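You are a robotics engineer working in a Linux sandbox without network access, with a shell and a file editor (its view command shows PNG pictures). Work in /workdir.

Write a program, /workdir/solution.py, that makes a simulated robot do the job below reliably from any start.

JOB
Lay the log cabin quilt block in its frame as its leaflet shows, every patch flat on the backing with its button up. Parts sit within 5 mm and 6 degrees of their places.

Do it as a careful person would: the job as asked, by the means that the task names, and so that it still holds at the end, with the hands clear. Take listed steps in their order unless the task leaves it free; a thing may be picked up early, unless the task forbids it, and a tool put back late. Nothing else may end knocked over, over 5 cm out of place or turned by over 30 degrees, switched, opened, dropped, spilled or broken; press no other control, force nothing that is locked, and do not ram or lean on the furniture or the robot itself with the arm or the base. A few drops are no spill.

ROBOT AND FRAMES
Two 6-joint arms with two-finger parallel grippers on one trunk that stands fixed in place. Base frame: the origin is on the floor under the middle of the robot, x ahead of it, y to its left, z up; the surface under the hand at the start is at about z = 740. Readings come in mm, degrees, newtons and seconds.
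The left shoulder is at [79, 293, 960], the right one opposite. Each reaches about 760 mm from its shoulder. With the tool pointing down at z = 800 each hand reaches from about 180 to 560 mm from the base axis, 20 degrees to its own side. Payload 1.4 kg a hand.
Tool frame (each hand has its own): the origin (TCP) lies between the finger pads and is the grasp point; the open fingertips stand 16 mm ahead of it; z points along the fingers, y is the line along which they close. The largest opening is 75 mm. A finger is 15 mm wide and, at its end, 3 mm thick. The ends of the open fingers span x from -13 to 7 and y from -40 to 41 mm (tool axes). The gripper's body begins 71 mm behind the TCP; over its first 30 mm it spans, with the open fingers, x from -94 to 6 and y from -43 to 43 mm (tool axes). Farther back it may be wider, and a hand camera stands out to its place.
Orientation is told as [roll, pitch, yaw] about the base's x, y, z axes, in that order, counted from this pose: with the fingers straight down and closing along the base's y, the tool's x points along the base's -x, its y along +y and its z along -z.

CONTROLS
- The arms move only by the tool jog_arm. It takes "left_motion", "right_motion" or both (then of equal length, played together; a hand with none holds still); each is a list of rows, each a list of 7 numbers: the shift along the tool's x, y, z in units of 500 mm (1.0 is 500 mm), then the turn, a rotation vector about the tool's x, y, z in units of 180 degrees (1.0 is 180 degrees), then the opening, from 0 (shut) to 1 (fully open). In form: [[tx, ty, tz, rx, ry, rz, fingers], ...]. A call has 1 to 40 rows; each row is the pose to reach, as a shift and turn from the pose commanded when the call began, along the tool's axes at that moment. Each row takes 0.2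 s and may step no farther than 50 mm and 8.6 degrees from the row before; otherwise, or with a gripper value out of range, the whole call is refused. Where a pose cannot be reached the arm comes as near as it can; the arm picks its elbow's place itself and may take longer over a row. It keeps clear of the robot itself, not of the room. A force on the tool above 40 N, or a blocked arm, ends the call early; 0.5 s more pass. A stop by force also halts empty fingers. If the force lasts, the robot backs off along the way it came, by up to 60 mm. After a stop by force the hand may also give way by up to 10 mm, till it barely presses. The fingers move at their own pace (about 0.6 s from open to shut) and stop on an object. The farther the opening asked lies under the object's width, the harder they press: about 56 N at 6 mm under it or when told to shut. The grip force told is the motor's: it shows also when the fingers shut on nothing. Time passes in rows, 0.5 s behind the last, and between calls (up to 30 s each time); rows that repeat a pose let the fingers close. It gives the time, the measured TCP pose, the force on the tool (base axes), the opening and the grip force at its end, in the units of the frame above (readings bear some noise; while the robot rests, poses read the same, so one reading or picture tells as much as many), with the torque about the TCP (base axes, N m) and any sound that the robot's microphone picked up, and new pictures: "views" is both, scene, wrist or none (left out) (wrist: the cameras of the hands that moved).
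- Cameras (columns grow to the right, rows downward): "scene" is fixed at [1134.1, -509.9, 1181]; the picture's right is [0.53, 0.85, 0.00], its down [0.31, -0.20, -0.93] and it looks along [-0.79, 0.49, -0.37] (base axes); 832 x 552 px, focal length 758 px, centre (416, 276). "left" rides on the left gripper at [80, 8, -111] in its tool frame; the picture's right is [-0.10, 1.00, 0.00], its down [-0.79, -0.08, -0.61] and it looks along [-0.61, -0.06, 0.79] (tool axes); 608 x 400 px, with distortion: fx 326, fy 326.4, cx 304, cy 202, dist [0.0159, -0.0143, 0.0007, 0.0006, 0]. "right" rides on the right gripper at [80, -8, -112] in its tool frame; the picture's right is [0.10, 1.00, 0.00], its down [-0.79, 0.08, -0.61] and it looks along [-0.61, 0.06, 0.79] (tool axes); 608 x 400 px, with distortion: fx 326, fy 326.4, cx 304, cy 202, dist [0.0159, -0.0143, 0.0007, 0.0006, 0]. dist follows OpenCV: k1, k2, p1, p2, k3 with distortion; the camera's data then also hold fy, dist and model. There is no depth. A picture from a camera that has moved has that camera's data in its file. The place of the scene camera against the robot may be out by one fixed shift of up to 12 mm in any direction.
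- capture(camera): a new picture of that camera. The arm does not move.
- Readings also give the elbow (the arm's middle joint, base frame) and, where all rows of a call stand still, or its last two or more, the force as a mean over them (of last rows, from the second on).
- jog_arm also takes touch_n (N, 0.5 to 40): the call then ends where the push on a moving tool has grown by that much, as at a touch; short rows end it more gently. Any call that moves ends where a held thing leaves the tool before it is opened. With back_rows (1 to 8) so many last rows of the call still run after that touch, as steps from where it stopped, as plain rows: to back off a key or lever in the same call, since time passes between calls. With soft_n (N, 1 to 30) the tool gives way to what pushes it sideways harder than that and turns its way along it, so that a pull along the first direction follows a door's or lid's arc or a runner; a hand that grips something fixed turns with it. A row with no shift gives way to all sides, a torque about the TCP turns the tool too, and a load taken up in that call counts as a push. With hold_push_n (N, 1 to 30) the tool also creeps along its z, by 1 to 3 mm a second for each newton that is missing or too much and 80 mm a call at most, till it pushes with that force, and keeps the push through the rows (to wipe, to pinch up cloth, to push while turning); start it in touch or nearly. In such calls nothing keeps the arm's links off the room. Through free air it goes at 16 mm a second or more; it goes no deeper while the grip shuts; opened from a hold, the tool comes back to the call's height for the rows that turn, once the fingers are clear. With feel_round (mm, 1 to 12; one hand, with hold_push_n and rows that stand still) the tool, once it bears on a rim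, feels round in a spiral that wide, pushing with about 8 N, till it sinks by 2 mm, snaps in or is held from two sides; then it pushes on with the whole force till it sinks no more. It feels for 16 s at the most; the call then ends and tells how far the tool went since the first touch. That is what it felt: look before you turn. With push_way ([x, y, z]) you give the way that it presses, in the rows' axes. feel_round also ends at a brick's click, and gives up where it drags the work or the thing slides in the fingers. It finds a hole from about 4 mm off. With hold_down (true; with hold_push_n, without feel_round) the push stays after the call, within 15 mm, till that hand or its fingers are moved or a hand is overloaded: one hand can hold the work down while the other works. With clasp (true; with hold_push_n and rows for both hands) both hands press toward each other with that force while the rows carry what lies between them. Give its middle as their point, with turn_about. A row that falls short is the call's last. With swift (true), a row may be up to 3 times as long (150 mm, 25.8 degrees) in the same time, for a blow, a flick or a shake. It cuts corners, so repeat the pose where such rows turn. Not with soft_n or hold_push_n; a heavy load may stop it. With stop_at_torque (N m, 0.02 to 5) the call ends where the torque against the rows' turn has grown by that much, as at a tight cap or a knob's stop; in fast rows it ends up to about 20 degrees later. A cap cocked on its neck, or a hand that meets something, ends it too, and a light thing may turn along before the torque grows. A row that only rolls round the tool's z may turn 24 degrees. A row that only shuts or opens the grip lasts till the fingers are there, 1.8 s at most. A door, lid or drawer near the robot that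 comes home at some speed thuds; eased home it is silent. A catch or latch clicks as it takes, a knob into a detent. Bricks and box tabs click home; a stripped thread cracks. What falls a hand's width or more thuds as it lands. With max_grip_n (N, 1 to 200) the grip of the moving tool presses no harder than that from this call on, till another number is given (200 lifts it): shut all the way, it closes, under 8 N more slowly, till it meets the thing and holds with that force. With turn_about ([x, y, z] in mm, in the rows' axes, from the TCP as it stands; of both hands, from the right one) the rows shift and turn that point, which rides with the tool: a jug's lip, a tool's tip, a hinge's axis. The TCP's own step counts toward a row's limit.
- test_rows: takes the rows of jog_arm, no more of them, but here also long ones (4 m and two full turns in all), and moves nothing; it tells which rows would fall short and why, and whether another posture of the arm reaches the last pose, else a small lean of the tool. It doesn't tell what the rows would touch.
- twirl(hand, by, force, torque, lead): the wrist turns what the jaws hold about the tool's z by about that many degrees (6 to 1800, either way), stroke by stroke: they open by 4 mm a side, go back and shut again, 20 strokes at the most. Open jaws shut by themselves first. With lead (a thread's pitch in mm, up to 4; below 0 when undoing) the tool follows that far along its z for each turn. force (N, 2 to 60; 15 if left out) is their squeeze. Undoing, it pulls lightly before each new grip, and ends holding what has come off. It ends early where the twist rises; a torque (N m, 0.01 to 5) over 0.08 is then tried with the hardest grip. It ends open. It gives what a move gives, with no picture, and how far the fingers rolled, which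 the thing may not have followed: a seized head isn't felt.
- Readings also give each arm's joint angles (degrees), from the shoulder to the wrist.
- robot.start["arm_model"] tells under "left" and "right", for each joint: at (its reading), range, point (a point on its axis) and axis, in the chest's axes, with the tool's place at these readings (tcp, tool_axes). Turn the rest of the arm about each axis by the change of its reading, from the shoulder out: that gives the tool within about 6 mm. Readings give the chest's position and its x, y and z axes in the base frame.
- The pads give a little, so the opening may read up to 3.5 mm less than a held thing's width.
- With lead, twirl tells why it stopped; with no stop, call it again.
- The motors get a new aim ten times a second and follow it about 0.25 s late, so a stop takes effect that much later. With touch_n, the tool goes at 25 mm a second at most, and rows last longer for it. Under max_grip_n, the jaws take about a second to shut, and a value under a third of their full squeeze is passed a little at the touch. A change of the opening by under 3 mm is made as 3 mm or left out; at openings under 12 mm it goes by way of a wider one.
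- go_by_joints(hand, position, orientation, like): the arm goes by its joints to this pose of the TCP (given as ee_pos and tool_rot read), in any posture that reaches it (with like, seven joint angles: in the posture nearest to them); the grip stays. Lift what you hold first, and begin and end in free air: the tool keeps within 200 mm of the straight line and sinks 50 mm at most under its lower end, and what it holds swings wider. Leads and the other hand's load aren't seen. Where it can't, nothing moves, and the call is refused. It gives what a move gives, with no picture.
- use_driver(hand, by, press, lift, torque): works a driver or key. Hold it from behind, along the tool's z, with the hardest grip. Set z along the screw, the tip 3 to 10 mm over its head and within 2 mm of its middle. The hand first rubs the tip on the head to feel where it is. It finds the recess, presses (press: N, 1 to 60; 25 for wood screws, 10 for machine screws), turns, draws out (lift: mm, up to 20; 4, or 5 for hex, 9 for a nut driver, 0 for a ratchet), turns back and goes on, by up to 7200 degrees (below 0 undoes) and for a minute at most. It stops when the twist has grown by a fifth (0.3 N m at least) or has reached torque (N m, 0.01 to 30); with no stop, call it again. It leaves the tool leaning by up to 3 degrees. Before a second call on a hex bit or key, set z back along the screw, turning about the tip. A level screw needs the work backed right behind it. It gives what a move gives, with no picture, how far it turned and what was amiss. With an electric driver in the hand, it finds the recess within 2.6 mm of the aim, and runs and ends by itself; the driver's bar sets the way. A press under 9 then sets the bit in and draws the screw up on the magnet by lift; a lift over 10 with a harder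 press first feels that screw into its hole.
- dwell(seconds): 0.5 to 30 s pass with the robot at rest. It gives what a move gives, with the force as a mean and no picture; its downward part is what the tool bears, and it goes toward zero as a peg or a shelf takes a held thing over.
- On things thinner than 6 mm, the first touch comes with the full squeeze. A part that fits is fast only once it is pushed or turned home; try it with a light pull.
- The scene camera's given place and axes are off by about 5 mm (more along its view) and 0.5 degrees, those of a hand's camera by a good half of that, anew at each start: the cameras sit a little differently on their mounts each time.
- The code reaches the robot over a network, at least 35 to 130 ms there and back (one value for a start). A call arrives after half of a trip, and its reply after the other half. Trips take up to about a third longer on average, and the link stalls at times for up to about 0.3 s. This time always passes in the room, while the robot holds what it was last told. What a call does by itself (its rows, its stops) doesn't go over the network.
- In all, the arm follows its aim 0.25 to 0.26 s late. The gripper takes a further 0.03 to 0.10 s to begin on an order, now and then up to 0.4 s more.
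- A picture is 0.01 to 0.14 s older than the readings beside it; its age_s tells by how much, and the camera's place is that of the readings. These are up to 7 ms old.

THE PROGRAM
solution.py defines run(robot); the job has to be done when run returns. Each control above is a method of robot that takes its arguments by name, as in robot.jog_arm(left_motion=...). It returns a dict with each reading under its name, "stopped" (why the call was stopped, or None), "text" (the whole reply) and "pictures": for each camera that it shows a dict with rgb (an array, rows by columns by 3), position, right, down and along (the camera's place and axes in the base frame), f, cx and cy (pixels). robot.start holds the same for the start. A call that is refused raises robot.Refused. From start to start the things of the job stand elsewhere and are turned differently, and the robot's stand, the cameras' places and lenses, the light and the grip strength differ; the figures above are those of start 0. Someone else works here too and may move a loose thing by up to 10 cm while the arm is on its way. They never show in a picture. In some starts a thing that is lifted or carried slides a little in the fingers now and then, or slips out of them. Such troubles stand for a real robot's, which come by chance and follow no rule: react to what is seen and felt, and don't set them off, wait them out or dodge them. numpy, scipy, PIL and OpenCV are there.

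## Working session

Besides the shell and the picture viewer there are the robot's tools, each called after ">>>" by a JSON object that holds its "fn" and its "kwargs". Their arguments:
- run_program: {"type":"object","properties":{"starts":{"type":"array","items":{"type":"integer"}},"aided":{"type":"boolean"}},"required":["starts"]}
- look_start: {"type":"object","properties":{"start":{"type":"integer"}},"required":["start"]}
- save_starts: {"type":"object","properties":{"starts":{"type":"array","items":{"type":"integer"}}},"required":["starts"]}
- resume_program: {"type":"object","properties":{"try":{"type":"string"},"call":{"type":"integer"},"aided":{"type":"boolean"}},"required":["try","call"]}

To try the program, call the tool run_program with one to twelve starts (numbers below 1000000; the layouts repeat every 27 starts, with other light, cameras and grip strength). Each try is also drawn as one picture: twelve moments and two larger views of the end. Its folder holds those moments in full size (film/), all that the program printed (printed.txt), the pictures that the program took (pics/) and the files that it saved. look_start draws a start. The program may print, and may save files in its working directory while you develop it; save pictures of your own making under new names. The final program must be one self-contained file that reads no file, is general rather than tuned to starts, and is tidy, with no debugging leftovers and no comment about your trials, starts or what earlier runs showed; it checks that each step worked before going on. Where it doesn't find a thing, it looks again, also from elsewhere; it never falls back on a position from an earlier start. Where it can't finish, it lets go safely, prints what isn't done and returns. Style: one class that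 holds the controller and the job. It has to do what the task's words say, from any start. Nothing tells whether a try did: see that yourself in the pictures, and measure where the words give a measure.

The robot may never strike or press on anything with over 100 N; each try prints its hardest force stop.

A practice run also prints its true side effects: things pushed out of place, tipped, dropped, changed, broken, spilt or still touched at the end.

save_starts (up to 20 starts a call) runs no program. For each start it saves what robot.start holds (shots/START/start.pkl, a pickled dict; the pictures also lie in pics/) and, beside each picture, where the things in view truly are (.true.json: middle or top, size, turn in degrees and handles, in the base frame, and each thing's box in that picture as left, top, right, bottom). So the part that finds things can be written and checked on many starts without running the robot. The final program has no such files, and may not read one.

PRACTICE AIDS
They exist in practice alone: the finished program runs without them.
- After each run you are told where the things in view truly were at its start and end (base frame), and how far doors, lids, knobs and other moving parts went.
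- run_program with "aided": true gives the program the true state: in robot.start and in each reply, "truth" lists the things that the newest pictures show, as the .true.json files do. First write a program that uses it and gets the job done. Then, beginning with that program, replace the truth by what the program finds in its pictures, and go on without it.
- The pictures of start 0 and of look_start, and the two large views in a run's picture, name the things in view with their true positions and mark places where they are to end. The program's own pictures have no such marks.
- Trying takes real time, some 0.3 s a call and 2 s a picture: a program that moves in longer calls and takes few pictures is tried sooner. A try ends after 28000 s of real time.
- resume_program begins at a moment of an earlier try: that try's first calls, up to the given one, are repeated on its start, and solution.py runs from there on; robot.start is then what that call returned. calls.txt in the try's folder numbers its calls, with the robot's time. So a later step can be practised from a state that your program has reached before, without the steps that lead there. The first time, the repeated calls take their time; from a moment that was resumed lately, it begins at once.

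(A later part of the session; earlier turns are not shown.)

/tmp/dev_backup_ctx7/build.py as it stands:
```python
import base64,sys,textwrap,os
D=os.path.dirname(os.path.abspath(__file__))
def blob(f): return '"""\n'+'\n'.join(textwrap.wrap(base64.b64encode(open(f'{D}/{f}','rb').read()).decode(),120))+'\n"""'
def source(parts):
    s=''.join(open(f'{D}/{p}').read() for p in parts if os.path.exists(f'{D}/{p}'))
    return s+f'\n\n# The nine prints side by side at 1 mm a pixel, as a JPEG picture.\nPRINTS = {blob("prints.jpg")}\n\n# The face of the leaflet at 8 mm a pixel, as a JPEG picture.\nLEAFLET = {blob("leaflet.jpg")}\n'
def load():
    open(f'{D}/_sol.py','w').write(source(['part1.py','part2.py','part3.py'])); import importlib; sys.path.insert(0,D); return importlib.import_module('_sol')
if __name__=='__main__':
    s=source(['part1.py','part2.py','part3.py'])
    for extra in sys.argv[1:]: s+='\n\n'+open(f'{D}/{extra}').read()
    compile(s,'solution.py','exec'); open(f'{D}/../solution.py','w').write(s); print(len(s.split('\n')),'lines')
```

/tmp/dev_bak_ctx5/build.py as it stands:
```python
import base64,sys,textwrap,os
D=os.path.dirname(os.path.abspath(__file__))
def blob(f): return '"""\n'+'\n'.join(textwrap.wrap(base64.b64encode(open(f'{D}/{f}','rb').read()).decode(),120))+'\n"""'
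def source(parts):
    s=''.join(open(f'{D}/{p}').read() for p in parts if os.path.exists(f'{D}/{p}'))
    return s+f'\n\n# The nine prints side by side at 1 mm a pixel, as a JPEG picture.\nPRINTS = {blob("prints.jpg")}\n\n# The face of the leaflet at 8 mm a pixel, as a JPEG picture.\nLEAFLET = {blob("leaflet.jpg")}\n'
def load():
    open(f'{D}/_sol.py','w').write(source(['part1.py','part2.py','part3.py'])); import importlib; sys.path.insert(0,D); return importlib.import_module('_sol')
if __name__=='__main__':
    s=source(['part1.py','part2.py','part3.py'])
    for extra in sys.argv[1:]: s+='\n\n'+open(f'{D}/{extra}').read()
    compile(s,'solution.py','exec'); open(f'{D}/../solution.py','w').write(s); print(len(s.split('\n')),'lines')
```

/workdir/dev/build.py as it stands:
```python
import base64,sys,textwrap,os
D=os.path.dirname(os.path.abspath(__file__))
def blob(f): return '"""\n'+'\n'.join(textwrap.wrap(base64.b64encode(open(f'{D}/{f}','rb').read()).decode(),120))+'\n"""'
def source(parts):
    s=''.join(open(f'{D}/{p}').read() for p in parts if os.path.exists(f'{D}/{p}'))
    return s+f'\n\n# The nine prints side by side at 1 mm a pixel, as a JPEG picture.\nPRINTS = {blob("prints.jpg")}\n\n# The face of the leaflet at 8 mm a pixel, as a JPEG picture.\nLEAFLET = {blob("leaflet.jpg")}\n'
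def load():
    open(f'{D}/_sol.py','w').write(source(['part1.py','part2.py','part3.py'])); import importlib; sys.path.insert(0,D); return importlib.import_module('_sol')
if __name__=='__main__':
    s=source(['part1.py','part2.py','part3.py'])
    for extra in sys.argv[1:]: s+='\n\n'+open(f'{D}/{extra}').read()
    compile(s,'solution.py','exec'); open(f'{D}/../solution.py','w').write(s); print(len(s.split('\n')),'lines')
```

>>> {"fn": "run_program", "kwargs": {"starts": [1000,1001,1002,1003,1004,1005,1006,1007,1008,1009,1010,1011]}}

```text
start 1000: the program ran to its end; ended at 543 s after 233 calls; force stops 0; side effects: none; picture: runs/029_start1000/film.png
truly, at the start (base frame, mm): quilt block frame middle [633.0, 58.0, 749.0], turned -88.0 degrees; square patch middle [276.0, -166.0, 753.0], turned 128.0 degrees; square patch middle [229.0, -81.0, 753.0], turned -173.0 degrees; strip patch middle [324.0, -53.0, 753.0], turned -15.0 degrees; strip patch middle [225.0, 30.0, 753.0], turned 32.0 degrees; strip patch middle [331.0, 59.0, 753.0], turned -14.0 degrees; strip patch middle [446.0, -239.0, 753.0], turned -143.0 degrees; strip patch middle [508.0, -124.0, 753.0], turned -97.0 degrees; strip patch middle [401.0, 77.0, 753.0], turned 1.0 degrees; strip patch middle [481.0, 74.0, 753.0], turned -25.0 degrees; quilt block leaflet middle [483.0, 270.0, 873.0], turned 1.0 degrees
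truly, at the end (base frame, mm): quilt block frame middle [443.0, -273.0, 749.0], turned -89.0 degrees; square patch middle [443.0, -272.0, 761.0], turned 1.0 degrees; square patch middle [414.0, -273.0, 761.0], turned -89.0 degrees; strip patch middle [428.0, -243.0, 761.0], turned -89.0 degrees; strip patch middle [472.0, -257.0, 761.0], turned 1.0 degrees; strip patch middle [444.0, -302.0, 761.0], turned 91.0 degrees; strip patch middle [383.0, -273.0, 761.0], turned -179.0 degrees; strip patch middle [426.0, -212.0, 761.0], turned -89.0 degrees; strip patch middle [503.0, -256.0, 761.0], turned 1.0 degrees; strip patch middle [445.0, -331.0, 761.0], turned -89.0 degrees; quilt block leaflet middle [483.0, 270.0, 873.0], turned 1.0 degrees
The block is laid.

start 1001: the program ran to its end; ended at 569 s after 239 calls; force stops 0; side effects: none; picture: runs/029_start1001/film.png
truly, at the start (base frame, mm): quilt block frame middle [695.0, -64.0, 749.0], turned 166.0 degrees; square patch middle [435.0, -151.0, 753.0], turned -91.0 degrees; square patch middle [283.0, 136.0, 753.0], turned 19.0 degrees; strip patch middle [266.0, 263.0, 753.0], turned 69.0 degrees; strip patch middle [274.0, -154.0, 753.0], turned 173.0 degrees; strip patch middle [269.0, 26.0, 753.0], turned -31.0 degrees; strip patch middle [480.0, -93.0, 753.0], turned 104.0 degrees; strip patch middle [354.0, -171.0, 753.0], turned 159.0 degrees; strip patch middle [394.0, 94.0, 753.0], turned -16.0 degrees; strip patch middle [486.0, 52.0, 753.0], turned 13.0 degrees; quilt block leaflet middle [545.0, 274.0, 873.0], turned 0.0 degrees
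truly, at the end (base frame, mm): quilt block frame middle [519.0, -278.0, 749.0], turned 166.0 degrees; square patch middle [519.0, -277.0, 761.0], turned -14.0 degrees; square patch middle [490.0, -270.0, 761.0], turned -14.0 degrees; strip patch middle [511.0, -245.0, 761.0], turned 76.0 degrees; strip patch middle [551.0, -270.0, 761.0], turned -14.0 degrees; strip patch middle [511.0, -306.0, 761.0], turned -104.0 degrees; strip patch middle [461.0, -262.0, 761.0], turned -14.0 degrees; strip patch middle [518.0, -215.0, 761.0], turned -104.0 degrees; strip patch middle [581.0, -277.0, 761.0], turned -14.0 degrees; strip patch middle [504.0, -335.0, 761.0], turned -104.0 degrees; quilt block leaflet middle [545.0, 274.0, 873.0], turned 0.0 degrees
The block is laid.

start 1002: the program ran to its end; ended at 710 s after 302 calls; force stops 0; side effects: none; picture: runs/029_start1002/film.png
truly, at the start (base frame, mm): quilt block frame middle [645.0, -30.0, 749.0], turned -146.0 degrees; square patch middle [381.0, 4.0, 753.0], turned -107.0 degrees; square patch middle [198.0, 178.0, 753.0], turned 37.0 degrees; strip patch middle [354.0, -247.0, 753.0], turned -40.0 degrees; strip patch middle [267.0, 8.0, 753.0], turned 97.0 degrees; strip patch middle [357.0, 95.0, 753.0], turned -19.0 degrees; strip patch middle [259.0, 111.0, 753.0], turned -176.0 degrees; strip patch middle [456.0, 71.0, 753.0], turned -22.0 degrees; quilt block leaflet middle [423.0, -98.0, 897.0], turned -176.0 degrees
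truly, at the end (base frame, mm): quilt block frame middle [403.0, 282.0, 749.0], turned -147.0 degrees; square patch middle [404.0, 282.0, 761.0], turned 33.0 degrees; square patch middle [387.0, 307.0, 761.0], turned 33.0 degrees; strip patch middle [420.0, 311.0, 761.0], turned -147.0 degrees; strip patch middle [432.0, 265.0, 761.0], turned 123.0 degrees; strip patch middle [378.0, 266.0, 761.0], turned 33.0 degrees; strip patch middle [371.0, 333.0, 761.0], turned -57.0 degrees; strip patch middle [445.0, 328.0, 761.0], turned -147.0 degrees; strip patch middle [449.0, 240.0, 761.0], turned -57.0 degrees; strip patch middle [354.0, 250.0, 761.0], turned 33.0 degrees; quilt block leaflet middle [423.0, -113.0, 873.0], turned -173.0 degrees
Trying again: there is no way to draw the frame within reach.
The block is laid.

start 1003: the program ran to its end; ended at 779 s after 338 calls; force stops 0; side effects: none; picture: runs/029_start1003/film.png
truly, at the start (base frame, mm): quilt block frame middle [740.0, 128.0, 749.0], turned 69.0 degrees; square patch middle [529.0, -17.0, 753.0], turned 97.0 degrees; square patch middle [362.0, 137.0, 753.0], turned -66.0 degrees; strip patch middle [365.0, 224.0, 753.0], turned 13.0 degrees; strip patch middle [313.0, 59.0, 753.0], turned -10.0 degrees; strip patch middle [473.0, 137.0, 753.0], turned -7.0 degrees; strip patch middle [724.0, -93.0, 753.0], turned 58.0 degrees; strip patch middle [433.0, 17.0, 753.0], turned 97.0 degrees; strip patch middle [377.0, -154.0, 753.0], turned -6.0 degrees; strip patch middle [539.0, 136.0, 753.0], turned 176.0 degrees; quilt block leaflet middle [595.0, 374.0, 873.0], turned 0.0 degrees
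truly, at the end (base frame, mm): quilt block frame middle [478.0, 91.0, 749.0], turned 70.0 degrees; square patch middle [478.0, 91.0, 761.0], turned -111.0 degrees; square patch middle [451.0, 101.0, 761.0], turned 69.0 degrees; strip patch middle [475.0, 124.0, 761.0], turned 69.0 degrees; strip patch middle [511.0, 94.0, 761.0], turned 159.0 degrees; strip patch middle [468.0, 63.0, 761.0], turned 69.0 degrees; strip patch middle [423.0, 112.0, 761.0], turned 159.0 degrees; strip patch middle [485.0, 152.0, 761.0], turned -111.0 degrees; strip patch middle [540.0, 84.0, 761.0], turned -20.0 degrees; strip patch middle [457.0, 36.0, 761.0], turned -111.0 degrees; quilt block leaflet middle [601.0, 379.0, 873.0], turned -1.0 degrees
Trying again: there is no free way for the left hand.
The block is laid.

start 1004: the program ran to its end; ended at 687 s after 282 calls; force stops 0; side effects: none; picture: runs/029_start1004/film.png
truly, at the start (base frame, mm): quilt block frame middle [707.0, 114.0, 749.0], turned 12.0 degrees; square patch middle [433.0, -54.0, 753.0], turned 101.0 degrees; square patch middle [266.0, 216.0, 753.0], turned -173.0 degrees; strip patch middle [344.0, -64.0, 753.0], turned -57.0 degrees; strip patch middle [264.0, 80.0, 753.0], turned -175.0 degrees; strip patch middle [364.0, 197.0, 753.0], turned 66.0 degrees; strip patch middle [303.0, -149.0, 753.0], turned 122.0 degrees; strip patch middle [363.0, 63.0, 753.0], turned 5.0 degrees; strip patch middle [556.0, -95.0, 753.0], turned 50.0 degrees; strip patch middle [513.0, 103.0, 753.0], turned 135.0 degrees; quilt block leaflet middle [496.0, 376.0, 873.0], turned -2.0 degrees
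truly, at the end (base frame, mm): quilt block frame middle [373.0, 55.0, 749.0], turned -2.0 degrees; square patch middle [373.0, 56.0, 761.0], turned 178.0 degrees; square patch middle [374.0, 86.0, 761.0], turned 178.0 degrees; strip patch middle [403.0, 70.0, 761.0], turned -2.0 degrees; strip patch middle [387.0, 26.0, 761.0], turned 88.0 degrees; strip patch middle [344.0, 57.0, 761.0], turned 178.0 degrees; strip patch middle [376.0, 116.0, 761.0], turned 88.0 degrees; strip patch middle [433.0, 68.0, 761.0], turned -2.0 degrees; strip patch middle [386.0, -4.0, 761.0], turned 88.0 degrees; strip patch middle [314.0, 58.0, 761.0], turned 178.0 degrees; quilt block leaflet middle [496.0, 376.0, 873.0], turned -2.0 degrees
Trying again: the purple patch is out of this grip's reach.
The block is laid.

start 1005: the program ran to its end; ended at 722 s after 316 calls; force stops 0; side effects: none; picture: runs/029_start1005/film.png
truly, at the start (base frame, mm): quilt block frame middle [679.0, 65.0, 749.0], turned -160.0 degrees; square patch middle [522.0, -67.0, 753.0], turned 65.0 degrees; square patch middle [436.0, -77.0, 753.0], turned -70.0 degrees; strip patch middle [338.0, -82.0, 753.0], turned -36.0 degrees; strip patch middle [506.0, -153.0, 753.0], turned 16.0 degrees; strip patch middle [342.0, 113.0, 753.0], turned -4.0 degrees; strip patch middle [255.0, 147.0, 753.0], turned 53.0 degrees; strip patch middle [405.0, 12.0, 753.0], turned -102.0 degrees; strip patch middle [450.0, 141.0, 753.0], turned 2.0 degrees; strip patch middle [518.0, 117.0, 753.0], turned 9.0 degrees; quilt block leaflet middle [574.0, 328.0, 873.0], turned -1.0 degrees
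truly, at the end (base frame, mm): quilt block frame middle [419.0, -209.0, 749.0], turned -161.0 degrees; square patch middle [418.0, -208.0, 761.0], turned -161.0 degrees; square patch middle [409.0, -181.0, 761.0], turned -161.0 degrees; strip patch middle [441.0, -185.0, 761.0], turned -161.0 degrees; strip patch middle [442.0, -231.0, 761.0], turned -71.0 degrees; strip patch middle [390.0, -218.0, 761.0], turned -161.0 degrees; strip patch middle [399.0, -151.0, 761.0], turned -71.0 degrees; strip patch middle [470.0, -174.0, 761.0], turned -161.0 degrees; strip patch middle [453.0, -259.0, 761.0], turned -71.0 degrees; strip patch middle [362.0, -228.0, 761.0], turned -161.0 degrees; quilt block leaflet middle [574.0, 328.0, 873.0], turned -1.0 degrees
The block is laid.

start 1006: the program ran to its end; ended at 595 s after 261 calls; force stops 0; side effects: none; picture: runs/029_start1006/film.png
truly, at the start (base frame, mm): quilt block frame middle [690.0, -59.0, 749.0], turned 177.0 degrees; square patch middle [546.0, -64.0, 753.0], turned 144.0 degrees; square patch middle [297.0, -189.0, 753.0], turned 166.0 degrees; strip patch middle [427.0, -37.0, 753.0], turned -113.0 degrees; strip patch middle [375.0, 89.0, 753.0], turned 173.0 degrees; strip patch middle [295.0, 66.0, 753.0], turned -15.0 degrees; strip patch middle [395.0, -297.0, 753.0], turned -71.0 degrees; strip patch middle [538.0, -176.0, 753.0], turned -152.0 degrees; strip patch middle [453.0, 78.0, 753.0], turned -2.0 degrees; strip patch middle [528.0, 49.0, 753.0], turned -3.0 degrees; quilt block leaflet middle [560.0, 258.0, 873.0], turned 1.0 degrees
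truly, at the end (base frame, mm): quilt block frame middle [415.0, -136.0, 749.0], turned -169.0 degrees; square patch middle [415.0, -136.0, 761.0], turned -169.0 degrees; square patch middle [386.0, -141.0, 761.0], turned -169.0 degrees; strip patch middle [395.0, -109.0, 761.0], turned 101.0 degrees; strip patch middle [441.0, -115.0, 761.0], turned -169.0 degrees; strip patch middle [420.0, -165.0, 761.0], turned 101.0 degrees; strip patch middle [356.0, -146.0, 761.0], turned 11.0 degrees; strip patch middle [389.0, -80.0, 761.0], turned 101.0 degrees; strip patch middle [471.0, -109.0, 761.0], turned 11.0 degrees; strip patch middle [427.0, -194.0, 761.0], turned -79.0 degrees; quilt block leaflet middle [560.0, 258.0, 873.0], turned 1.0 degrees
The block is laid.

start 1007: the program ran to its end; ended at 571 s after 240 calls; force stops 0; side effects: none; picture: runs/029_start1007/film.png
truly, at the start (base frame, mm): quilt block frame middle [624.0, 65.0, 749.0], turned 14.0 degrees; square patch middle [190.0, -106.0, 753.0], turned 161.0 degrees; square patch middle [232.0, 254.0, 753.0], turned 109.0 degrees; strip patch middle [234.0, -204.0, 753.0], turned 135.0 degrees; strip patch middle [224.0, 70.0, 753.0], turned 80.0 degrees; strip patch middle [568.0, -145.0, 753.0], turned -64.0 degrees; strip patch middle [305.0, 152.0, 753.0], turned -10.0 degrees; strip patch middle [347.0, 12.0, 753.0], turned 7.0 degrees; strip patch middle [416.0, -225.0, 753.0], turned 103.0 degrees; strip patch middle [430.0, 77.0, 753.0], turned 24.0 degrees; quilt block leaflet middle [575.0, 292.0, 873.0], turned 0.0 degrees
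truly, at the end (base frame, mm): quilt block frame middle [363.0, -43.0, 749.0], turned 17.0 degrees; square patch middle [363.0, -42.0, 761.0], turned 16.0 degrees; square patch middle [355.0, -14.0, 761.0], turned -164.0 degrees; strip patch middle [387.0, -20.0, 761.0], turned -164.0 degrees; strip patch middle [386.0, -67.0, 761.0], turned 106.0 degrees; strip patch middle [335.0, -50.0, 761.0], turned -164.0 degrees; strip patch middle [347.0, 15.0, 761.0], turned -74.0 degrees; strip patch middle [417.0, -11.0, 761.0], turned 16.0 degrees; strip patch middle [395.0, -96.0, 761.0], turned 106.0 degrees; strip patch middle [307.0, -59.0, 761.0], turned -163.0 degrees; quilt block leaflet middle [575.0, 292.0, 873.0], turned 0.0 degrees
Trying again: the frame is out of this grip's reach.
The block is laid.

start 1008: the program ran to its end; ended at 921 s after 384 calls; force stops 0; side effects: none; picture: runs/029_start1008/film.png
truly, at the start (base frame, mm): quilt block frame middle [677.0, 82.0, 749.0], turned -94.0 degrees; square patch middle [293.0, 72.0, 753.0], turned -171.0 degrees; square patch middle [364.0, 110.0, 753.0], turned 5.0 degrees; strip patch middle [522.0, 202.0, 753.0], turned -71.0 degrees; strip patch middle [306.0, 228.0, 753.0], turned 6.0 degrees; strip patch middle [259.0, 334.0, 753.0], turned -131.0 degrees; strip patch middle [634.0, -159.0, 753.0], turned 98.0 degrees; strip patch middle [368.0, -17.0, 753.0], turned 0.0 degrees; strip patch middle [479.0, 4.0, 753.0], turned -129.0 degrees; strip patch middle [383.0, -135.0, 753.0], turned 69.0 degrees; quilt block leaflet middle [529.0, 381.0, 873.0], turned 0.0 degrees
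truly, at the end (base frame, mm): quilt block frame middle [397.0, -152.0, 749.0], turned -92.0 degrees; square patch middle [397.0, -152.0, 761.0], turned 178.0 degrees; square patch middle [398.0, -122.0, 761.0], turned 178.0 degrees; strip patch middle [427.0, -138.0, 761.0], turned 178.0 degrees; strip patch middle [411.0, -182.0, 761.0], turned -92.0 degrees; strip patch middle [367.0, -150.0, 761.0], turned -2.0 degrees; strip patch middle [400.0, -92.0, 761.0], turned -92.0 degrees; strip patch middle [457.0, -139.0, 761.0], turned 177.0 degrees; strip patch middle [410.0, -212.0, 761.0], turned -92.0 degrees; strip patch middle [337.0, -150.0, 761.0], turned -2.0 degrees; quilt block leaflet middle [529.0, 381.0, 873.0], turned 0.0 degrees
Trying again: the fingers missed the green patch.
Trying again: the right arm fell short (out of reach).
Trying again: the right arm fell short (out of reach).
Trying again: the right arm fell short (out of reach).
Trying again: the cream patch is out of this grip's reach.
Trying again: the cream patch is out of this grip's reach.
The block is laid.

start 1009: the program ran to its end; ended at 680 s after 290 calls; force stops 0; side effects: none; picture: runs/029_start1009/film.png
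truly, at the start (base frame, mm): quilt block frame middle [639.0, 107.0, 749.0], turned 90.0 degrees; square patch middle [431.0, 225.0, 753.0], turned 130.0 degrees; square patch middle [439.0, -154.0, 753.0], turned -95.0 degrees; strip patch middle [391.0, 105.0, 753.0], turned 10.0 degrees; strip patch middle [280.0, 128.0, 753.0], turned -25.0 degrees; strip patch middle [303.0, -146.0, 753.0], turned 172.0 degrees; strip patch middle [556.0, -79.0, 753.0], turned 67.0 degrees; strip patch middle [310.0, 3.0, 753.0], turned -128.0 degrees; strip patch middle [237.0, 328.0, 753.0], turned -171.0 degrees; strip patch middle [459.0, 73.0, 753.0], turned -166.0 degrees; quilt block leaflet middle [532.0, 373.0, 873.0], turned 0.0 degrees
truly, at the end (base frame, mm): quilt block frame middle [486.0, -146.0, 749.0], turned 94.0 degrees; square patch middle [486.0, -146.0, 761.0], turned -177.0 degrees; square patch middle [484.0, -117.0, 761.0], turned -87.0 degrees; strip patch middle [515.0, -129.0, 761.0], turned 3.0 degrees; strip patch middle [503.0, -175.0, 761.0], turned -87.0 degrees; strip patch middle [457.0, -148.0, 761.0], turned -177.0 degrees; strip patch middle [483.0, -86.0, 761.0], turned 93.0 degrees; strip patch middle [545.0, -127.0, 761.0], turned -177.0 degrees; strip patch middle [505.0, -206.0, 761.0], turned 93.0 degrees; strip patch middle [427.0, -151.0, 761.0], turned 3.0 degrees; quilt block leaflet middle [532.0, 373.0, 873.0], turned 0.0 degrees
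The block is laid.

start 1010: the program ran to its end; ended at 735 s after 319 calls; force stops 0; side effects: none; picture: runs/029_start1010/film.png
truly, at the start (base frame, mm): quilt block frame middle [709.0, -20.0, 749.0], turned 111.0 degrees; square patch middle [683.0, 152.0, 753.0], turned 153.0 degrees; square patch middle [304.0, -172.0, 753.0], turned -132.0 degrees; strip patch middle [344.0, -33.0, 753.0], turned -127.0 degrees; strip patch middle [416.0, -187.0, 753.0], turned 89.0 degrees; strip patch middle [325.0, 62.0, 753.0], turned 65.0 degrees; strip patch middle [515.0, 19.0, 753.0], turned -64.0 degrees; strip patch middle [428.0, 3.0, 753.0], turned -3.0 degrees; strip patch middle [319.0, 197.0, 753.0], turned -33.0 degrees; strip patch middle [472.0, 113.0, 753.0], turned -96.0 degrees; quilt block leaflet middle [629.0, 294.0, 873.0], turned 3.0 degrees
truly, at the end (base frame, mm): quilt block frame middle [448.0, -208.0, 749.0], turned 109.0 degrees; square patch middle [448.0, -207.0, 761.0], turned -71.0 degrees; square patch middle [439.0, -179.0, 761.0], turned 109.0 degrees; strip patch middle [471.0, -184.0, 761.0], turned -161.0 degrees; strip patch middle [472.0, -230.0, 761.0], turned 109.0 degrees; strip patch middle [420.0, -217.0, 761.0], turned 19.0 degrees; strip patch middle [429.0, -151.0, 761.0], turned -71.0 degrees; strip patch middle [500.0, -173.0, 761.0], turned 19.0 degrees; strip patch middle [483.0, -259.0, 761.0], turned 109.0 degrees; strip patch middle [393.0, -227.0, 761.0], turned -161.0 degrees; quilt block leaflet middle [629.0, 294.0, 873.0], turned 3.0 degrees
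Trying again: the red patch is out of this grip's reach.
The block is laid.

start 1011: the program ran to its end; ended at 689 s after 291 calls; force stops 0; side effects: none; picture: runs/029_start1011/film.png
truly, at the start (base frame, mm): quilt block frame middle [640.0, -143.0, 749.0], turned 2.0 degrees; square patch middle [304.0, -153.0, 753.0], turned -69.0 degrees; square patch middle [270.0, 113.0, 753.0], turned 171.0 degrees; strip patch middle [478.0, -217.0, 753.0], turned -98.0 degrees; strip patch middle [332.0, 44.0, 753.0], turned -110.0 degrees; strip patch middle [434.0, 59.0, 753.0], turned -110.0 degrees; strip patch middle [441.0, -72.0, 753.0], turned 4.0 degrees; strip patch middle [286.0, -89.0, 753.0], turned -101.0 degrees; strip patch middle [666.0, 45.0, 753.0], turned -34.0 degrees; strip patch middle [535.0, 63.0, 753.0], turned 8.0 degrees; quilt block leaflet middle [552.0, 274.0, 873.0], turned 0.0 degrees
truly, at the end (base frame, mm): quilt block frame middle [366.0, -281.0, 749.0], turned 3.0 degrees; square patch middle [366.0, -281.0, 761.0], turned 3.0 degrees; square patch middle [365.0, -252.0, 761.0], turned -87.0 degrees; strip patch middle [395.0, -265.0, 761.0], turned -177.0 degrees; strip patch middle [383.0, -310.0, 761.0], turned 93.0 degrees; strip patch middle [337.0, -282.0, 761.0], turned 3.0 degrees; strip patch middle [364.0, -221.0, 761.0], turned 93.0 degrees; strip patch middle [425.0, -263.0, 761.0], turned -177.0 degrees; strip patch middle [385.0, -340.0, 761.0], turned -87.0 degrees; strip patch middle [306.0, -284.0, 761.0], turned 3.0 degrees; quilt block leaflet middle [552.0, 274.0, 873.0], turned 0.0 degrees
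The block is laid.
```

```bash
cd /workdir && cat > dev/judge.py <<'E'
# usage: lines "start fx fy fyaw  x y yaw (x9)"; prints the worst offsets from the cells
import sys,numpy as np
B=[(30,0,0,0),(30,0,1,0),(60,1,.5,90),(60,.5,-1,0),(90,-1,0,90),(90,0,2,0),(120,2,.5,90),(120,.5,-2,0),(150,-2,0,90)]
for line in sys.stdin:
    v=[float(x) for x in line.split()]
    if not v: continue
    f=complex(v[1],v[2]); P=np.array(v[4:]).reshape(9,3); res=[]
    for k in range(4):
        a=v[3]+90*k; r=np.exp(1j*np.radians(a))
        d=max(abs(complex(*p[:2])-f-r*30*complex(b[1],b[2])) for p,b in zip(P,B))
        t=max(abs((p[2]+90-a-b[3]+per/2)%per-per/2) for p,b in zip(P,B) for per in [90 if b[0]==30 else 180])
        res.append((round(d,1),t))
    print(int(v[0]),*min(res),end=' | ')
E
python dev/judge.py <<'E'
1000 443 -273 -89 443 -272 1 414 -273 -89 428 -243 -89 472 -257 1 444 -302 91 383 -273 -179 426 -212 -89 503 -256 1 445 -331 -89
1001 519 -278 166 519 -277 -14 490 -270 -14 511 -245 76 551 -270 -14 511 -306 -104 461 -262 -14 518 -215 -104 581 -277 -14 504 -335 -104
1002 403 282 -147 404 282 33 387 307 33 420 311 -147 432 265 123 378 266 33 371 333 -57 445 328 -147 449 240 -57 354 250 33
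1003 478 91 70 478 91 -111 451 101 69 475 124 69 511 94 159 468 63 69 423 112 159 485 152 -111 540 84 -20 457 36 -111
1004 373 55 -2 373 56 178 374 86 178 403 70 -2 387 26 88 344 57 178 376 116 88 433 68 -2 386 -4 88 314 58 178
1005 419 -209 -161 418 -208 -161 409 -181 -161 441 -185 -161 442 -231 -71 390 -218 -161 399 -151 -71 470 -174 -161 453 -259 -71 362 -228 -161
1006 415 -136 -169 415 -136 -169 386 -141 -169 395 -109 101 441 -115 -169 420 -165 101 356 -146 11 389 -80 101 471 -109 11 427 -194 -79
1007 363 -43 17 363 -42 16 355 -14 -164 387 -20 -164 386 -67 106 335 -50 -164 347 15 -74 417 -11 16 395 -96 106 307 -59 -163
1008 397 -152 -92 397 -152 178 398 -122 178 427 -138 178 411 -182 -92 367 -150 -2 400 -92 -92 457 -139 177 410 -212 -92 337 -150 -2
1009 486 -146 94 486 -146 -177 484 -117 -87 515 -129 3 503 -175 -87 457 -148 -177 483 -86 93 545 -127 -177 505 -206 93 427 -151 3
1010 448 -208 109 448 -207 -71 439 -179 109 471 -184 -161 472 -230 109 420 -217 19 429 -151 -71 500 -173 19 483 -259 109 393 -227 -161
1011 366 -281 3 366 -281 3 365 -252 -87 395 -265 -177 383 -310 93 337 -282 3 364 -221 93 425 -263 -177 385 -340 -87 306 -284 3
E
echo; head -c 1500 runs/029_start1008/calls.txt; ls runs/029_start1008/pics | wc -l
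```

```text
1000 2.2 0.0 | 1001 1.5 0.0 | 1002 1.5 0.0 | 1003 1.5 1.0 | 1004 1.5 0.0 | 1005 1.9 0.0 | 1006 1.5 0.0 | 1007 2.1 1.0 | 1008 1.0 1.0 | 1009 1.2 1.0 | 1010 1.8 0.0 | 1011 1.1 0.0 | 
1 4.3 s jog_arm
2 5.4 s jog_arm
3 8.4 s jog_arm
4 11.6 s jog_arm
5 12.4 s jog_arm
6 14.8 s jog_arm
7 15.5 s jog_arm
8 18.1 s jog_arm
9 18.9 s jog_arm
10 21.5 s jog_arm
11 22.2 s jog_arm
12 25.0 s jog_arm
13 25.8 s jog_arm
14 28.4 s jog_arm
15 29.2 s jog_arm
16 53.2 s jog_arm
17 57.0 s jog_arm
18 57.8 s jog_arm
19 60.6 s jog_arm
20 61.4 s jog_arm
21 64.0 s jog_arm
22 64.7 s jog_arm
23 72.3 s jog_arm
24 78.0 s jog_arm
25 78.8 s jog_arm
26 81.8 s jog_arm
27 82.5 s jog_arm
28 85.4 s jog_arm
29 86.9 s jog_arm
30 88.7 s jog_arm
31 89.5 s jog_arm
32 94.3 s jog_arm
33 95.1 s jog_arm
34 97.9 s jog_arm
35 99.5 s jog_arm
36 101.4 s jog_arm
37 102.2 s jog_arm
38 107.6 s jog_arm
39 108.4 s jog_arm
40 111.0 s jog_arm
41 111.7 s jog_arm
42 113.9 s jog_arm
43 115.4 s jog_arm
44 117.2 s jog_arm
45 118.0 s jog_arm
46 123.4 s jog_arm
47 125.1 s jog_arm
48 125.9 s jog_arm
49 129.3 s jog_arm
50 130.7 s jog_arm
51 132.3 s jog_arm
52 133.0 s jog_arm
53 138.5 s jog_arm
54 143.8 s jog_arm
55 144.5 s jog_arm
56 147.5 s jog_arm
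57 148.3 s jog_arm
58 156.9 s jog_arm
59 158.5 s jog_arm
60 159.2 s jog_arm
61 160.8 s jog_arm
62 162.4 s jog_arm
63 167.9 s jog_arm
64 168.7 s jog_arm
65 182.5 s jog_arm
66 183.3 s jog_arm
67 188.3 s jog_arm
68 189.1 s jog_arm
69 191.9 s jog_arm
70 192.7 s jog_arm
71 195.0 s jog_arm
72 196.6 s jog_arm
73 198.2 s jog_arm
74 198.9 s jog_arm
75 204.8 s jog_arm
76 205.5 s jog_arm
77 209.0 s jog_arm
78 210.6 s jog_arm
79 212.1 s jog_arm
80 212.9 s jog_arm
81 218.0 s jog_arm
82 222.7272
```

View /workdir/runs/029_start1011/film.png

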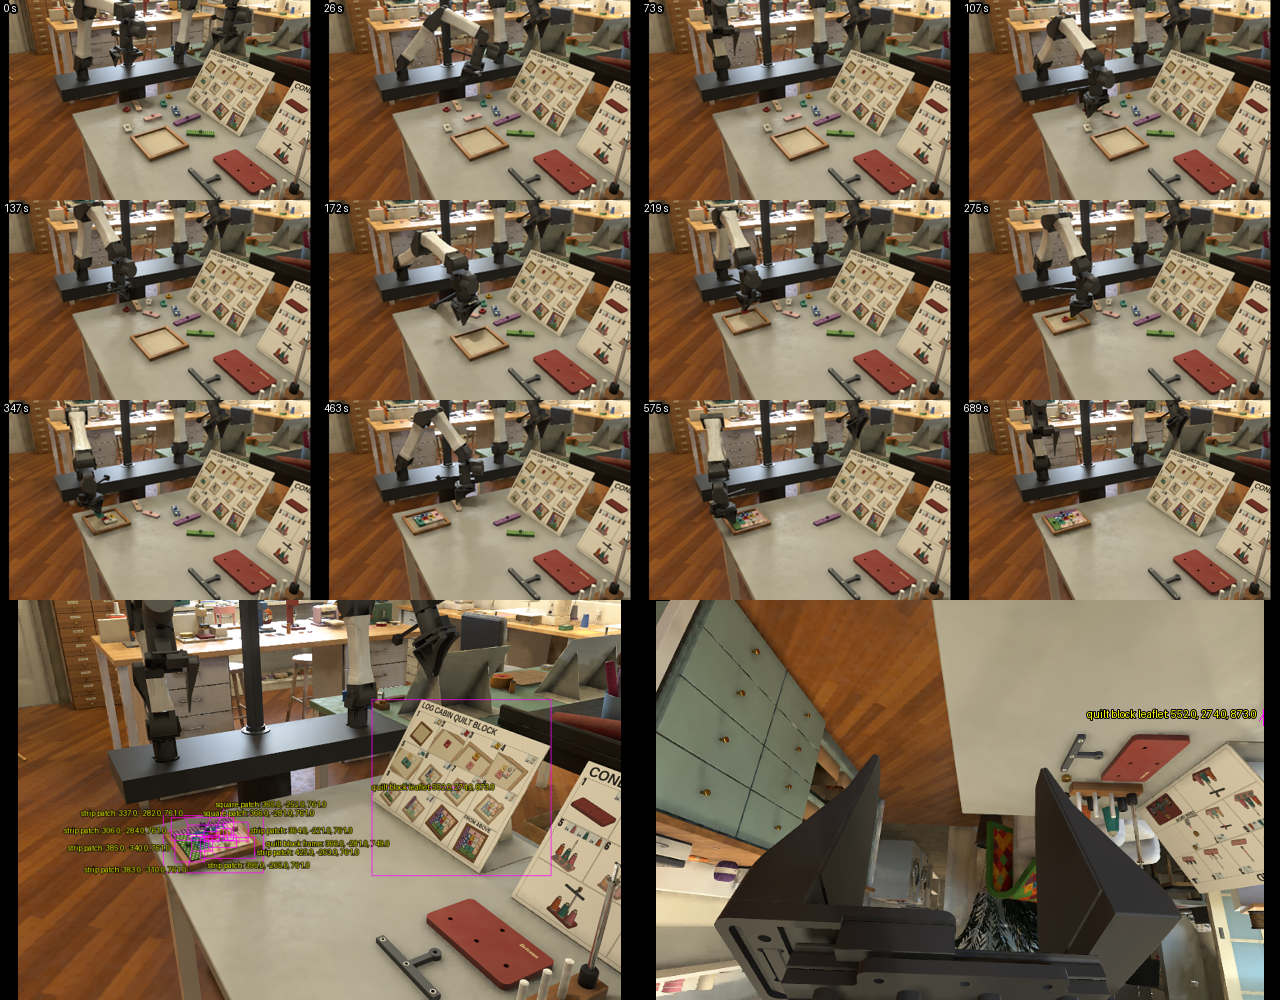

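View /workdir/runs/029_start1003/film.png

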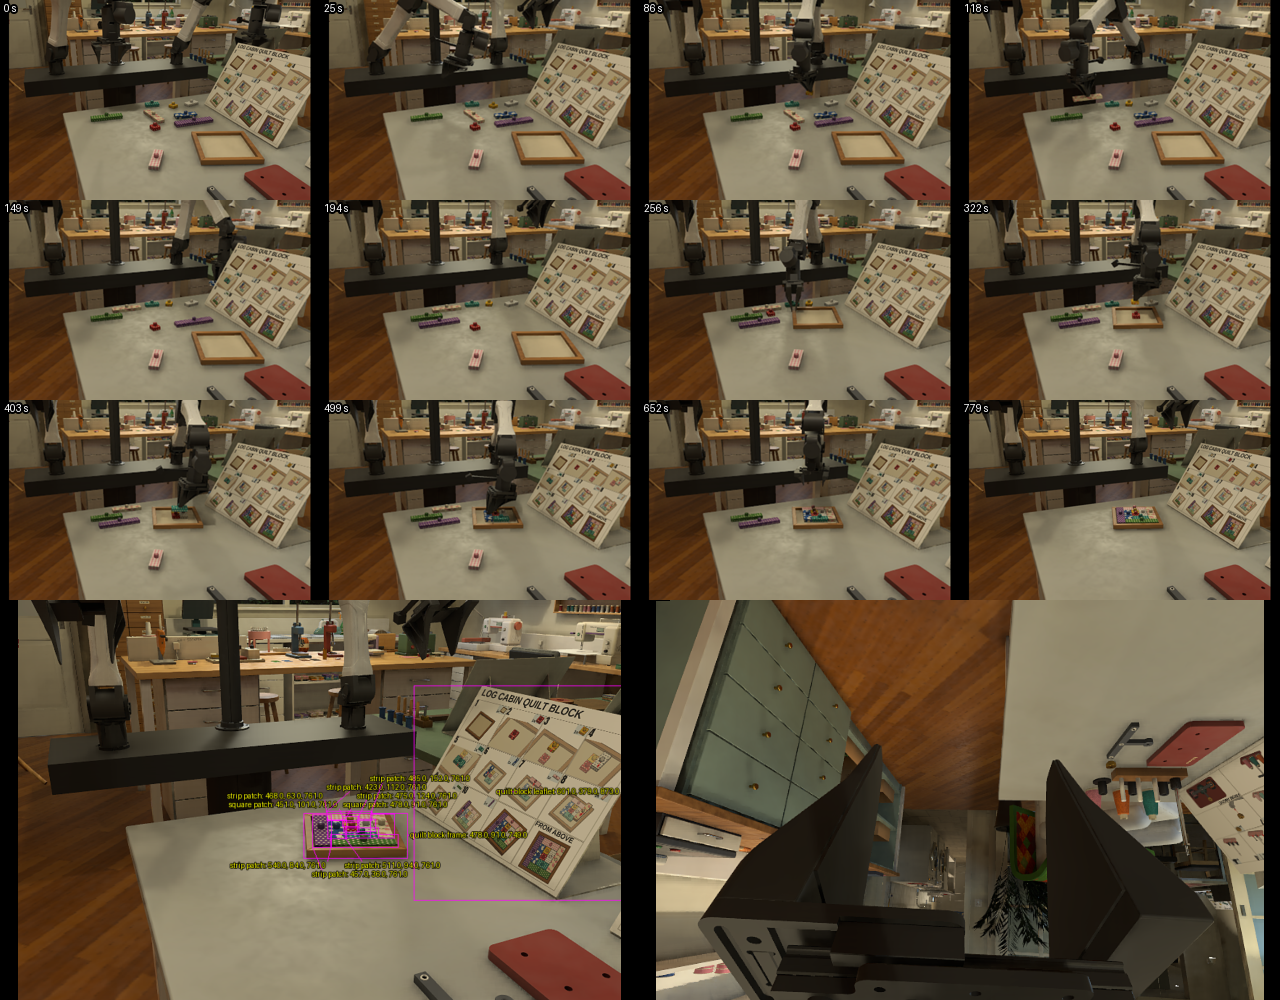

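```bash
cd /workdir && cp solution.py dev/solution_029.py
python dev/build.py debug.py
```

```text
1789 lines
```

>>> {"fn": "run_program", "kwargs": {"starts": [1003,1008,1012,1013,1014,1016,1018,1022], "aided": true}}

```text
start 1003: the program ran to its end; ended at 760 s after 337 calls; force stops 0; side effects: none; picture: runs/030_start1003/film.png
truly, at the start (base frame, mm): quilt block frame middle [740.0, 128.0, 749.0], turned 69.0 degrees; square patch middle [529.0, -17.0, 753.0], turned 97.0 degrees; square patch middle [362.0, 137.0, 753.0], turned -66.0 degrees; strip patch middle [365.0, 224.0, 753.0], turned 13.0 degrees; strip patch middle [313.0, 59.0, 753.0], turned -10.0 degrees; strip patch middle [473.0, 137.0, 753.0], turned -7.0 degrees; strip patch middle [724.0, -93.0, 753.0], turned 58.0 degrees; strip patch middle [433.0, 17.0, 753.0], turned 97.0 degrees; strip patch middle [377.0, -154.0, 753.0], turned -6.0 degrees; strip patch middle [539.0, 136.0, 753.0], turned 176.0 degrees; quilt block leaflet middle [595.0, 374.0, 873.0], turned 0.0 degrees
truly, at the end (base frame, mm): quilt block frame middle [488.0, 119.0, 749.0], turned 71.0 degrees; square patch middle [487.0, 120.0, 761.0], turned -19.0 degrees; square patch middle [460.0, 130.0, 761.0], turned -109.0 degrees; strip patch middle [483.0, 153.0, 761.0], turned 71.0 degrees; strip patch middle [520.0, 124.0, 761.0], turned 161.0 degrees; strip patch middle [477.0, 92.0, 761.0], turned 71.0 degrees; strip patch middle [431.0, 140.0, 761.0], turned 161.0 degrees; strip patch middle [493.0, 182.0, 761.0], turned -109.0 degrees; strip patch middle [549.0, 115.0, 761.0], turned -19.0 degrees; strip patch middle [469.0, 63.0, 761.0], turned 71.0 degrees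; quilt block leaflet middle [595.0, 374.0, 873.0], turned 0.0 degrees
The block is laid.
337 calls 714 s

start 1008: the program ran to its end; ended at 897 s after 378 calls; force stops 0; side effects: none; picture: runs/030_start1008/film.png
truly, at the start (base frame, mm): quilt block frame middle [677.0, 82.0, 749.0], turned -94.0 degrees; square patch middle [293.0, 72.0, 753.0], turned -171.0 degrees; square patch middle [364.0, 110.0, 753.0], turned 5.0 degrees; strip patch middle [522.0, 202.0, 753.0], turned -71.0 degrees; strip patch middle [306.0, 228.0, 753.0], turned 6.0 degrees; strip patch middle [259.0, 334.0, 753.0], turned -131.0 degrees; strip patch middle [634.0, -159.0, 753.0], turned 98.0 degrees; strip patch middle [368.0, -17.0, 753.0], turned 0.0 degrees; strip patch middle [479.0, 4.0, 753.0], turned -129.0 degrees; strip patch middle [383.0, -135.0, 753.0], turned 69.0 degrees; quilt block leaflet middle [529.0, 381.0, 873.0], turned 0.0 degrees
truly, at the end (base frame, mm): quilt block frame middle [394.0, -153.0, 749.0], turned -93.0 degrees; square patch middle [394.0, -152.0, 761.0], turned 178.0 degrees; square patch middle [395.0, -123.0, 761.0], turned 178.0 degrees; strip patch middle [424.0, -139.0, 761.0], turned -2.0 degrees; strip patch middle [408.0, -183.0, 761.0], turned -92.0 degrees; strip patch middle [364.0, -151.0, 761.0], turned -2.0 degrees; strip patch middle [397.0, -92.0, 761.0], turned -93.0 degrees; strip patch middle [454.0, -140.0, 761.0], turned 177.0 degrees; strip patch middle [407.0, -213.0, 761.0], turned -93.0 degrees; strip patch middle [335.0, -150.0, 761.0], turned -2.0 degrees; quilt block leaflet middle [529.0, 381.0, 873.0], turned 0.0 degrees
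Trying again: the right arm fell short (out of reach).
Trying again: the right arm fell short (out of reach).
Trying again: the right arm fell short (out of reach).
Trying again: the right arm fell short (out of reach).
Trying again: the right arm fell short (out of reach).
The block is laid.
378 calls 829 s

start 1012: the program ran to its end; ended at 592 s after 249 calls; force stops 0; side effects: none; picture: runs/030_start1012/film.png
truly, at the start (base frame, mm): quilt block frame middle [665.0, -5.0, 749.0], turned -15.0 degrees; square patch middle [503.0, -195.0, 753.0], turned 141.0 degrees; square patch middle [419.0, -100.0, 753.0], turned 65.0 degrees; strip patch middle [636.0, -190.0, 753.0], turned 116.0 degrees; strip patch middle [338.0, 173.0, 753.0], turned -174.0 degrees; strip patch middle [289.0, -9.0, 753.0], turned 167.0 degrees; strip patch middle [284.0, -178.0, 753.0], turned 59.0 degrees; strip patch middle [270.0, 206.0, 753.0], turned -176.0 degrees; strip patch middle [417.0, 18.0, 753.0], turned -31.0 degrees; strip patch middle [502.0, -10.0, 753.0], turned 5.0 degrees; quilt block leaflet middle [594.0, 271.0, 873.0], turned -1.0 degrees
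truly, at the end (base frame, mm): quilt block frame middle [491.0, -265.0, 749.0], turned -15.0 degrees; square patch middle [491.0, -265.0, 761.0], turned -15.0 degrees; square patch middle [463.0, -257.0, 761.0], turned 165.0 degrees; strip patch middle [484.0, -232.0, 761.0], turned -105.0 degrees; strip patch middle [524.0, -258.0, 761.0], turned 165.0 degrees; strip patch middle [483.0, -293.0, 761.0], turned -105.0 degrees; strip patch middle [434.0, -249.0, 761.0], turned -15.0 degrees; strip patch middle [492.0, -203.0, 761.0], turned 75.0 degrees; strip patch middle [553.0, -266.0, 761.0], turned -15.0 degrees; strip patch middle [476.0, -323.0, 761.0], turned 75.0 degrees; quilt block leaflet middle [594.0, 271.0, 873.0], turned -1.0 degrees
The block is laid.
249 calls 562 s

start 1013: the program ran to its end; ended at 623 s after 284 calls; force stops 0; side effects: none; picture: runs/030_start1013/film.png
truly, at the start (base frame, mm): quilt block frame middle [747.0, -150.0, 749.0], turned -63.0 degrees; square patch middle [531.0, -172.0, 753.0], turned -15.0 degrees; square patch middle [423.0, -121.0, 753.0], turned -49.0 degrees; strip patch middle [309.0, -32.0, 753.0], turned -104.0 degrees; strip patch middle [495.0, -265.0, 753.0], turned -21.0 degrees; strip patch middle [399.0, -29.0, 753.0], turned -4.0 degrees; strip patch middle [365.0, -250.0, 753.0], turned -27.0 degrees; strip patch middle [625.0, -349.0, 753.0], turned 82.0 degrees; strip patch middle [513.0, -76.0, 753.0], turned -6.0 degrees; strip patch middle [574.0, -45.0, 753.0], turned -2.0 degrees
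truly, at the end (base frame, mm): quilt block frame middle [434.0, -292.0, 749.0], turned -60.0 degrees; square patch middle [434.0, -292.0, 761.0], turned 120.0 degrees; square patch middle [419.0, -266.0, 761.0], turned 30.0 degrees; strip patch middle [452.0, -264.0, 761.0], turned -150.0 degrees; strip patch middle [462.0, -310.0, 761.0], turned -60.0 degrees; strip patch middle [408.0, -306.0, 761.0], turned 30.0 degrees; strip patch middle [405.0, -239.0, 761.0], turned -60.0 degrees; strip patch middle [478.0, -249.0, 761.0], turned 30.0 degrees; strip patch middle [477.0, -336.0, 761.0], turned -60.0 degrees; strip patch middle [382.0, -322.0, 761.0], turned -150.0 degrees; quilt block leaflet middle [657.0, 158.0, 873.0], turned 3.0 degrees
Trying again: the frame is out of this grip's reach.
The block is laid.
284 calls 598 s

start 1014: the program ran to its end; ended at 992 s after 367 calls; force stops 0; side effects: none; picture: runs/030_start1014/film.png
truly, at the start (base frame, mm): quilt block frame middle [578.0, -105.0, 749.0], turned 99.0 degrees; square patch middle [547.0, 31.0, 753.0], turned 164.0 degrees; square patch middle [465.0, 105.0, 753.0], turned 123.0 degrees; strip patch middle [180.0, 152.0, 753.0], turned -123.0 degrees; strip patch middle [284.0, -123.0, 753.0], turned 162.0 degrees; strip patch middle [199.0, 23.0, 753.0], turned -137.0 degrees; strip patch middle [370.0, -99.0, 753.0], turned 26.0 degrees; strip patch middle [294.0, -14.0, 753.0], turned 1.0 degrees; strip patch middle [343.0, 64.0, 753.0], turned 1.0 degrees; strip patch middle [339.0, -208.0, 753.0], turned -83.0 degrees; quilt block leaflet middle [491.0, 270.0, 873.0], turned 1.0 degrees
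truly, at the end (base frame, mm): quilt block frame middle [375.0, -250.0, 749.0], turned 100.0 degrees; square patch middle [374.0, -250.0, 761.0], turned 100.0 degrees; square patch middle [369.0, -220.0, 761.0], turned 10.0 degrees; strip patch middle [401.0, -230.0, 761.0], turned 10.0 degrees; strip patch middle [394.0, -276.0, 761.0], turned 100.0 degrees; strip patch middle [345.0, -255.0, 761.0], turned -170.0 degrees; strip patch middle [365.0, -191.0, 761.0], turned -80.0 degrees; strip patch middle [431.0, -225.0, 761.0], turned 10.0 degrees; strip patch middle [400.0, -306.0, 761.0], turned 100.0 degrees; strip patch middle [315.0, -260.0, 761.0], turned 10.0 degrees; quilt block leaflet middle [491.0, 270.0, 873.0], turned 1.0 degrees
Trying again: the white patch was not where expected.
The block is laid.
367 calls 946 s

start 1016: the program ran to its end; ended at 596 s after 250 calls; force stops 0; side effects: none; picture: runs/030_start1016/film.png
truly, at the start (base frame, mm): quilt block frame middle [710.0, -121.0, 749.0], turned 176.0 degrees; square patch middle [415.0, 24.0, 753.0], turned 101.0 degrees; square patch middle [304.0, 56.0, 753.0], turned 118.0 degrees; strip patch middle [369.0, -190.0, 753.0], turned -96.0 degrees; strip patch middle [602.0, 63.0, 753.0], turned 81.0 degrees; strip patch middle [476.0, -193.0, 753.0], turned -133.0 degrees; strip patch middle [453.0, -66.0, 753.0], turned 1.0 degrees; strip patch middle [241.0, -55.0, 753.0], turned -9.0 degrees; strip patch middle [410.0, 128.0, 753.0], turned 70.0 degrees; strip patch middle [521.0, 43.0, 753.0], turned 11.0 degrees; quilt block leaflet middle [528.0, 281.0, 873.0], turned -1.0 degrees
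truly, at the end (base frame, mm): quilt block frame middle [519.0, -251.0, 749.0], turned 176.0 degrees; square patch middle [519.0, -251.0, 761.0], turned 86.0 degrees; square patch middle [490.0, -249.0, 761.0], turned -4.0 degrees; strip patch middle [507.0, -220.0, 761.0], turned -94.0 degrees; strip patch middle [550.0, -238.0, 761.0], turned -4.0 degrees; strip patch middle [517.0, -280.0, 761.0], turned 86.0 degrees; strip patch middle [460.0, -246.0, 761.0], turned -4.0 degrees; strip patch middle [508.0, -190.0, 761.0], turned 86.0 degrees; strip patch middle [581.0, -240.0, 761.0], turned -4.0 degrees; strip patch middle [515.0, -311.0, 761.0], turned 86.0 degrees; quilt block leaflet middle [528.0, 281.0, 873.0], turned -1.0 degrees
The block is laid.
250 calls 570 s

start 1018: the program ran to its end; ended at 626 s after 263 calls; force stops 0; side effects: none; picture: runs/030_start1018/film.png
truly, at the start (base frame, mm): quilt block frame middle [678.0, 121.0, 749.0], turned -94.0 degrees; square patch middle [285.0, -126.0, 753.0], turned 80.0 degrees; square patch middle [457.0, 60.0, 753.0], turned -176.0 degrees; strip patch middle [339.0, 38.0, 753.0], turned -94.0 degrees; strip patch middle [336.0, 165.0, 753.0], turned -8.0 degrees; strip patch middle [258.0, 257.0, 753.0], turned 1.0 degrees; strip patch middle [259.0, 9.0, 753.0], turned -159.0 degrees; strip patch middle [434.0, -53.0, 753.0], turned -161.0 degrees; strip patch middle [403.0, 156.0, 753.0], turned -18.0 degrees; strip patch middle [584.0, -140.0, 753.0], turned 176.0 degrees; quilt block leaflet middle [557.0, 373.0, 873.0], turned -1.0 degrees
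truly, at the end (base frame, mm): quilt block frame middle [462.0, 124.0, 749.0], turned -95.0 degrees; square patch middle [462.0, 124.0, 761.0], turned 174.0 degrees; square patch middle [432.0, 127.0, 761.0], turned -96.0 degrees; strip patch middle [450.0, 155.0, 761.0], turned 84.0 degrees; strip patch middle [493.0, 136.0, 761.0], turned -6.0 degrees; strip patch middle [458.0, 95.0, 761.0], turned 84.0 degrees; strip patch middle [402.0, 130.0, 761.0], turned 174.0 degrees; strip patch middle [452.0, 185.0, 761.0], turned -96.0 degrees; strip patch middle [523.0, 133.0, 761.0], turned 174.0 degrees; strip patch middle [456.0, 65.0, 761.0], turned -96.0 degrees; quilt block leaflet middle [557.0, 373.0, 873.0], turned -1.0 degrees
Trying again: the green patch slipped from the fingers.
The block is laid.
263 calls 622 s

start 1022: the program ran to its end; ended at 666 s after 260 calls; force stops 0; side effects: none; picture: runs/030_start1022/film.png
truly, at the start (base frame, mm): quilt block frame middle [397.0, -129.0, 749.0], turned 132.0 degrees; square patch middle [267.0, 60.0, 753.0], turned 173.0 degrees; square patch middle [562.0, -199.0, 753.0], turned -152.0 degrees; strip patch middle [469.0, 232.0, 753.0], turned -160.0 degrees; strip patch middle [580.0, 277.0, 753.0], turned -78.0 degrees; strip patch middle [334.0, 272.0, 753.0], turned 95.0 degrees; strip patch middle [417.0, 47.0, 753.0], turned -90.0 degrees; strip patch middle [596.0, 175.0, 753.0], turned -26.0 degrees; strip patch middle [472.0, 111.0, 753.0], turned 96.0 degrees; strip patch middle [575.0, 54.0, 753.0], turned -93.0 degrees; thread guide bar middle [458.0, -370.0, 746.0], turned -90.0 degrees
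truly, at the end (base frame, mm): quilt block frame middle [397.0, -129.0, 749.0], turned 132.0 degrees; square patch middle [396.0, -129.0, 761.0], turned 132.0 degrees; square patch middle [377.0, -107.0, 761.0], turned 132.0 degrees; strip patch middle [408.0, -98.0, 761.0], turned -138.0 degrees; strip patch middle [427.0, -141.0, 761.0], turned -48.0 degrees; strip patch middle [374.0, -148.0, 761.0], turned 42.0 degrees; strip patch middle [357.0, -84.0, 761.0], turned -48.0 degrees; strip patch middle [431.0, -77.0, 761.0], turned -139.0 degrees; strip patch middle [448.0, -163.0, 761.0], turned 132.0 degrees; strip patch middle [352.0, -169.0, 761.0], turned -138.0 degrees; thread guide bar middle [458.0, -370.0, 746.0], turned -90.0 degrees; spool pin middle [490.0, -550.0, 796.0], turned -90.0 degrees; mast thumb nut middle [445.0, -495.0, 747.0], turned -90.0 degrees; spool pin middle [535.0, -550.0, 796.0], turned -90.0 degrees; cone stand base middle [587.0, -385.0, 748.0], turned -90.0 degrees; spool pin middle [580.0, -550.0, 796.0], turned -90.0 degrees
The block is laid.
260 calls 623 s
```

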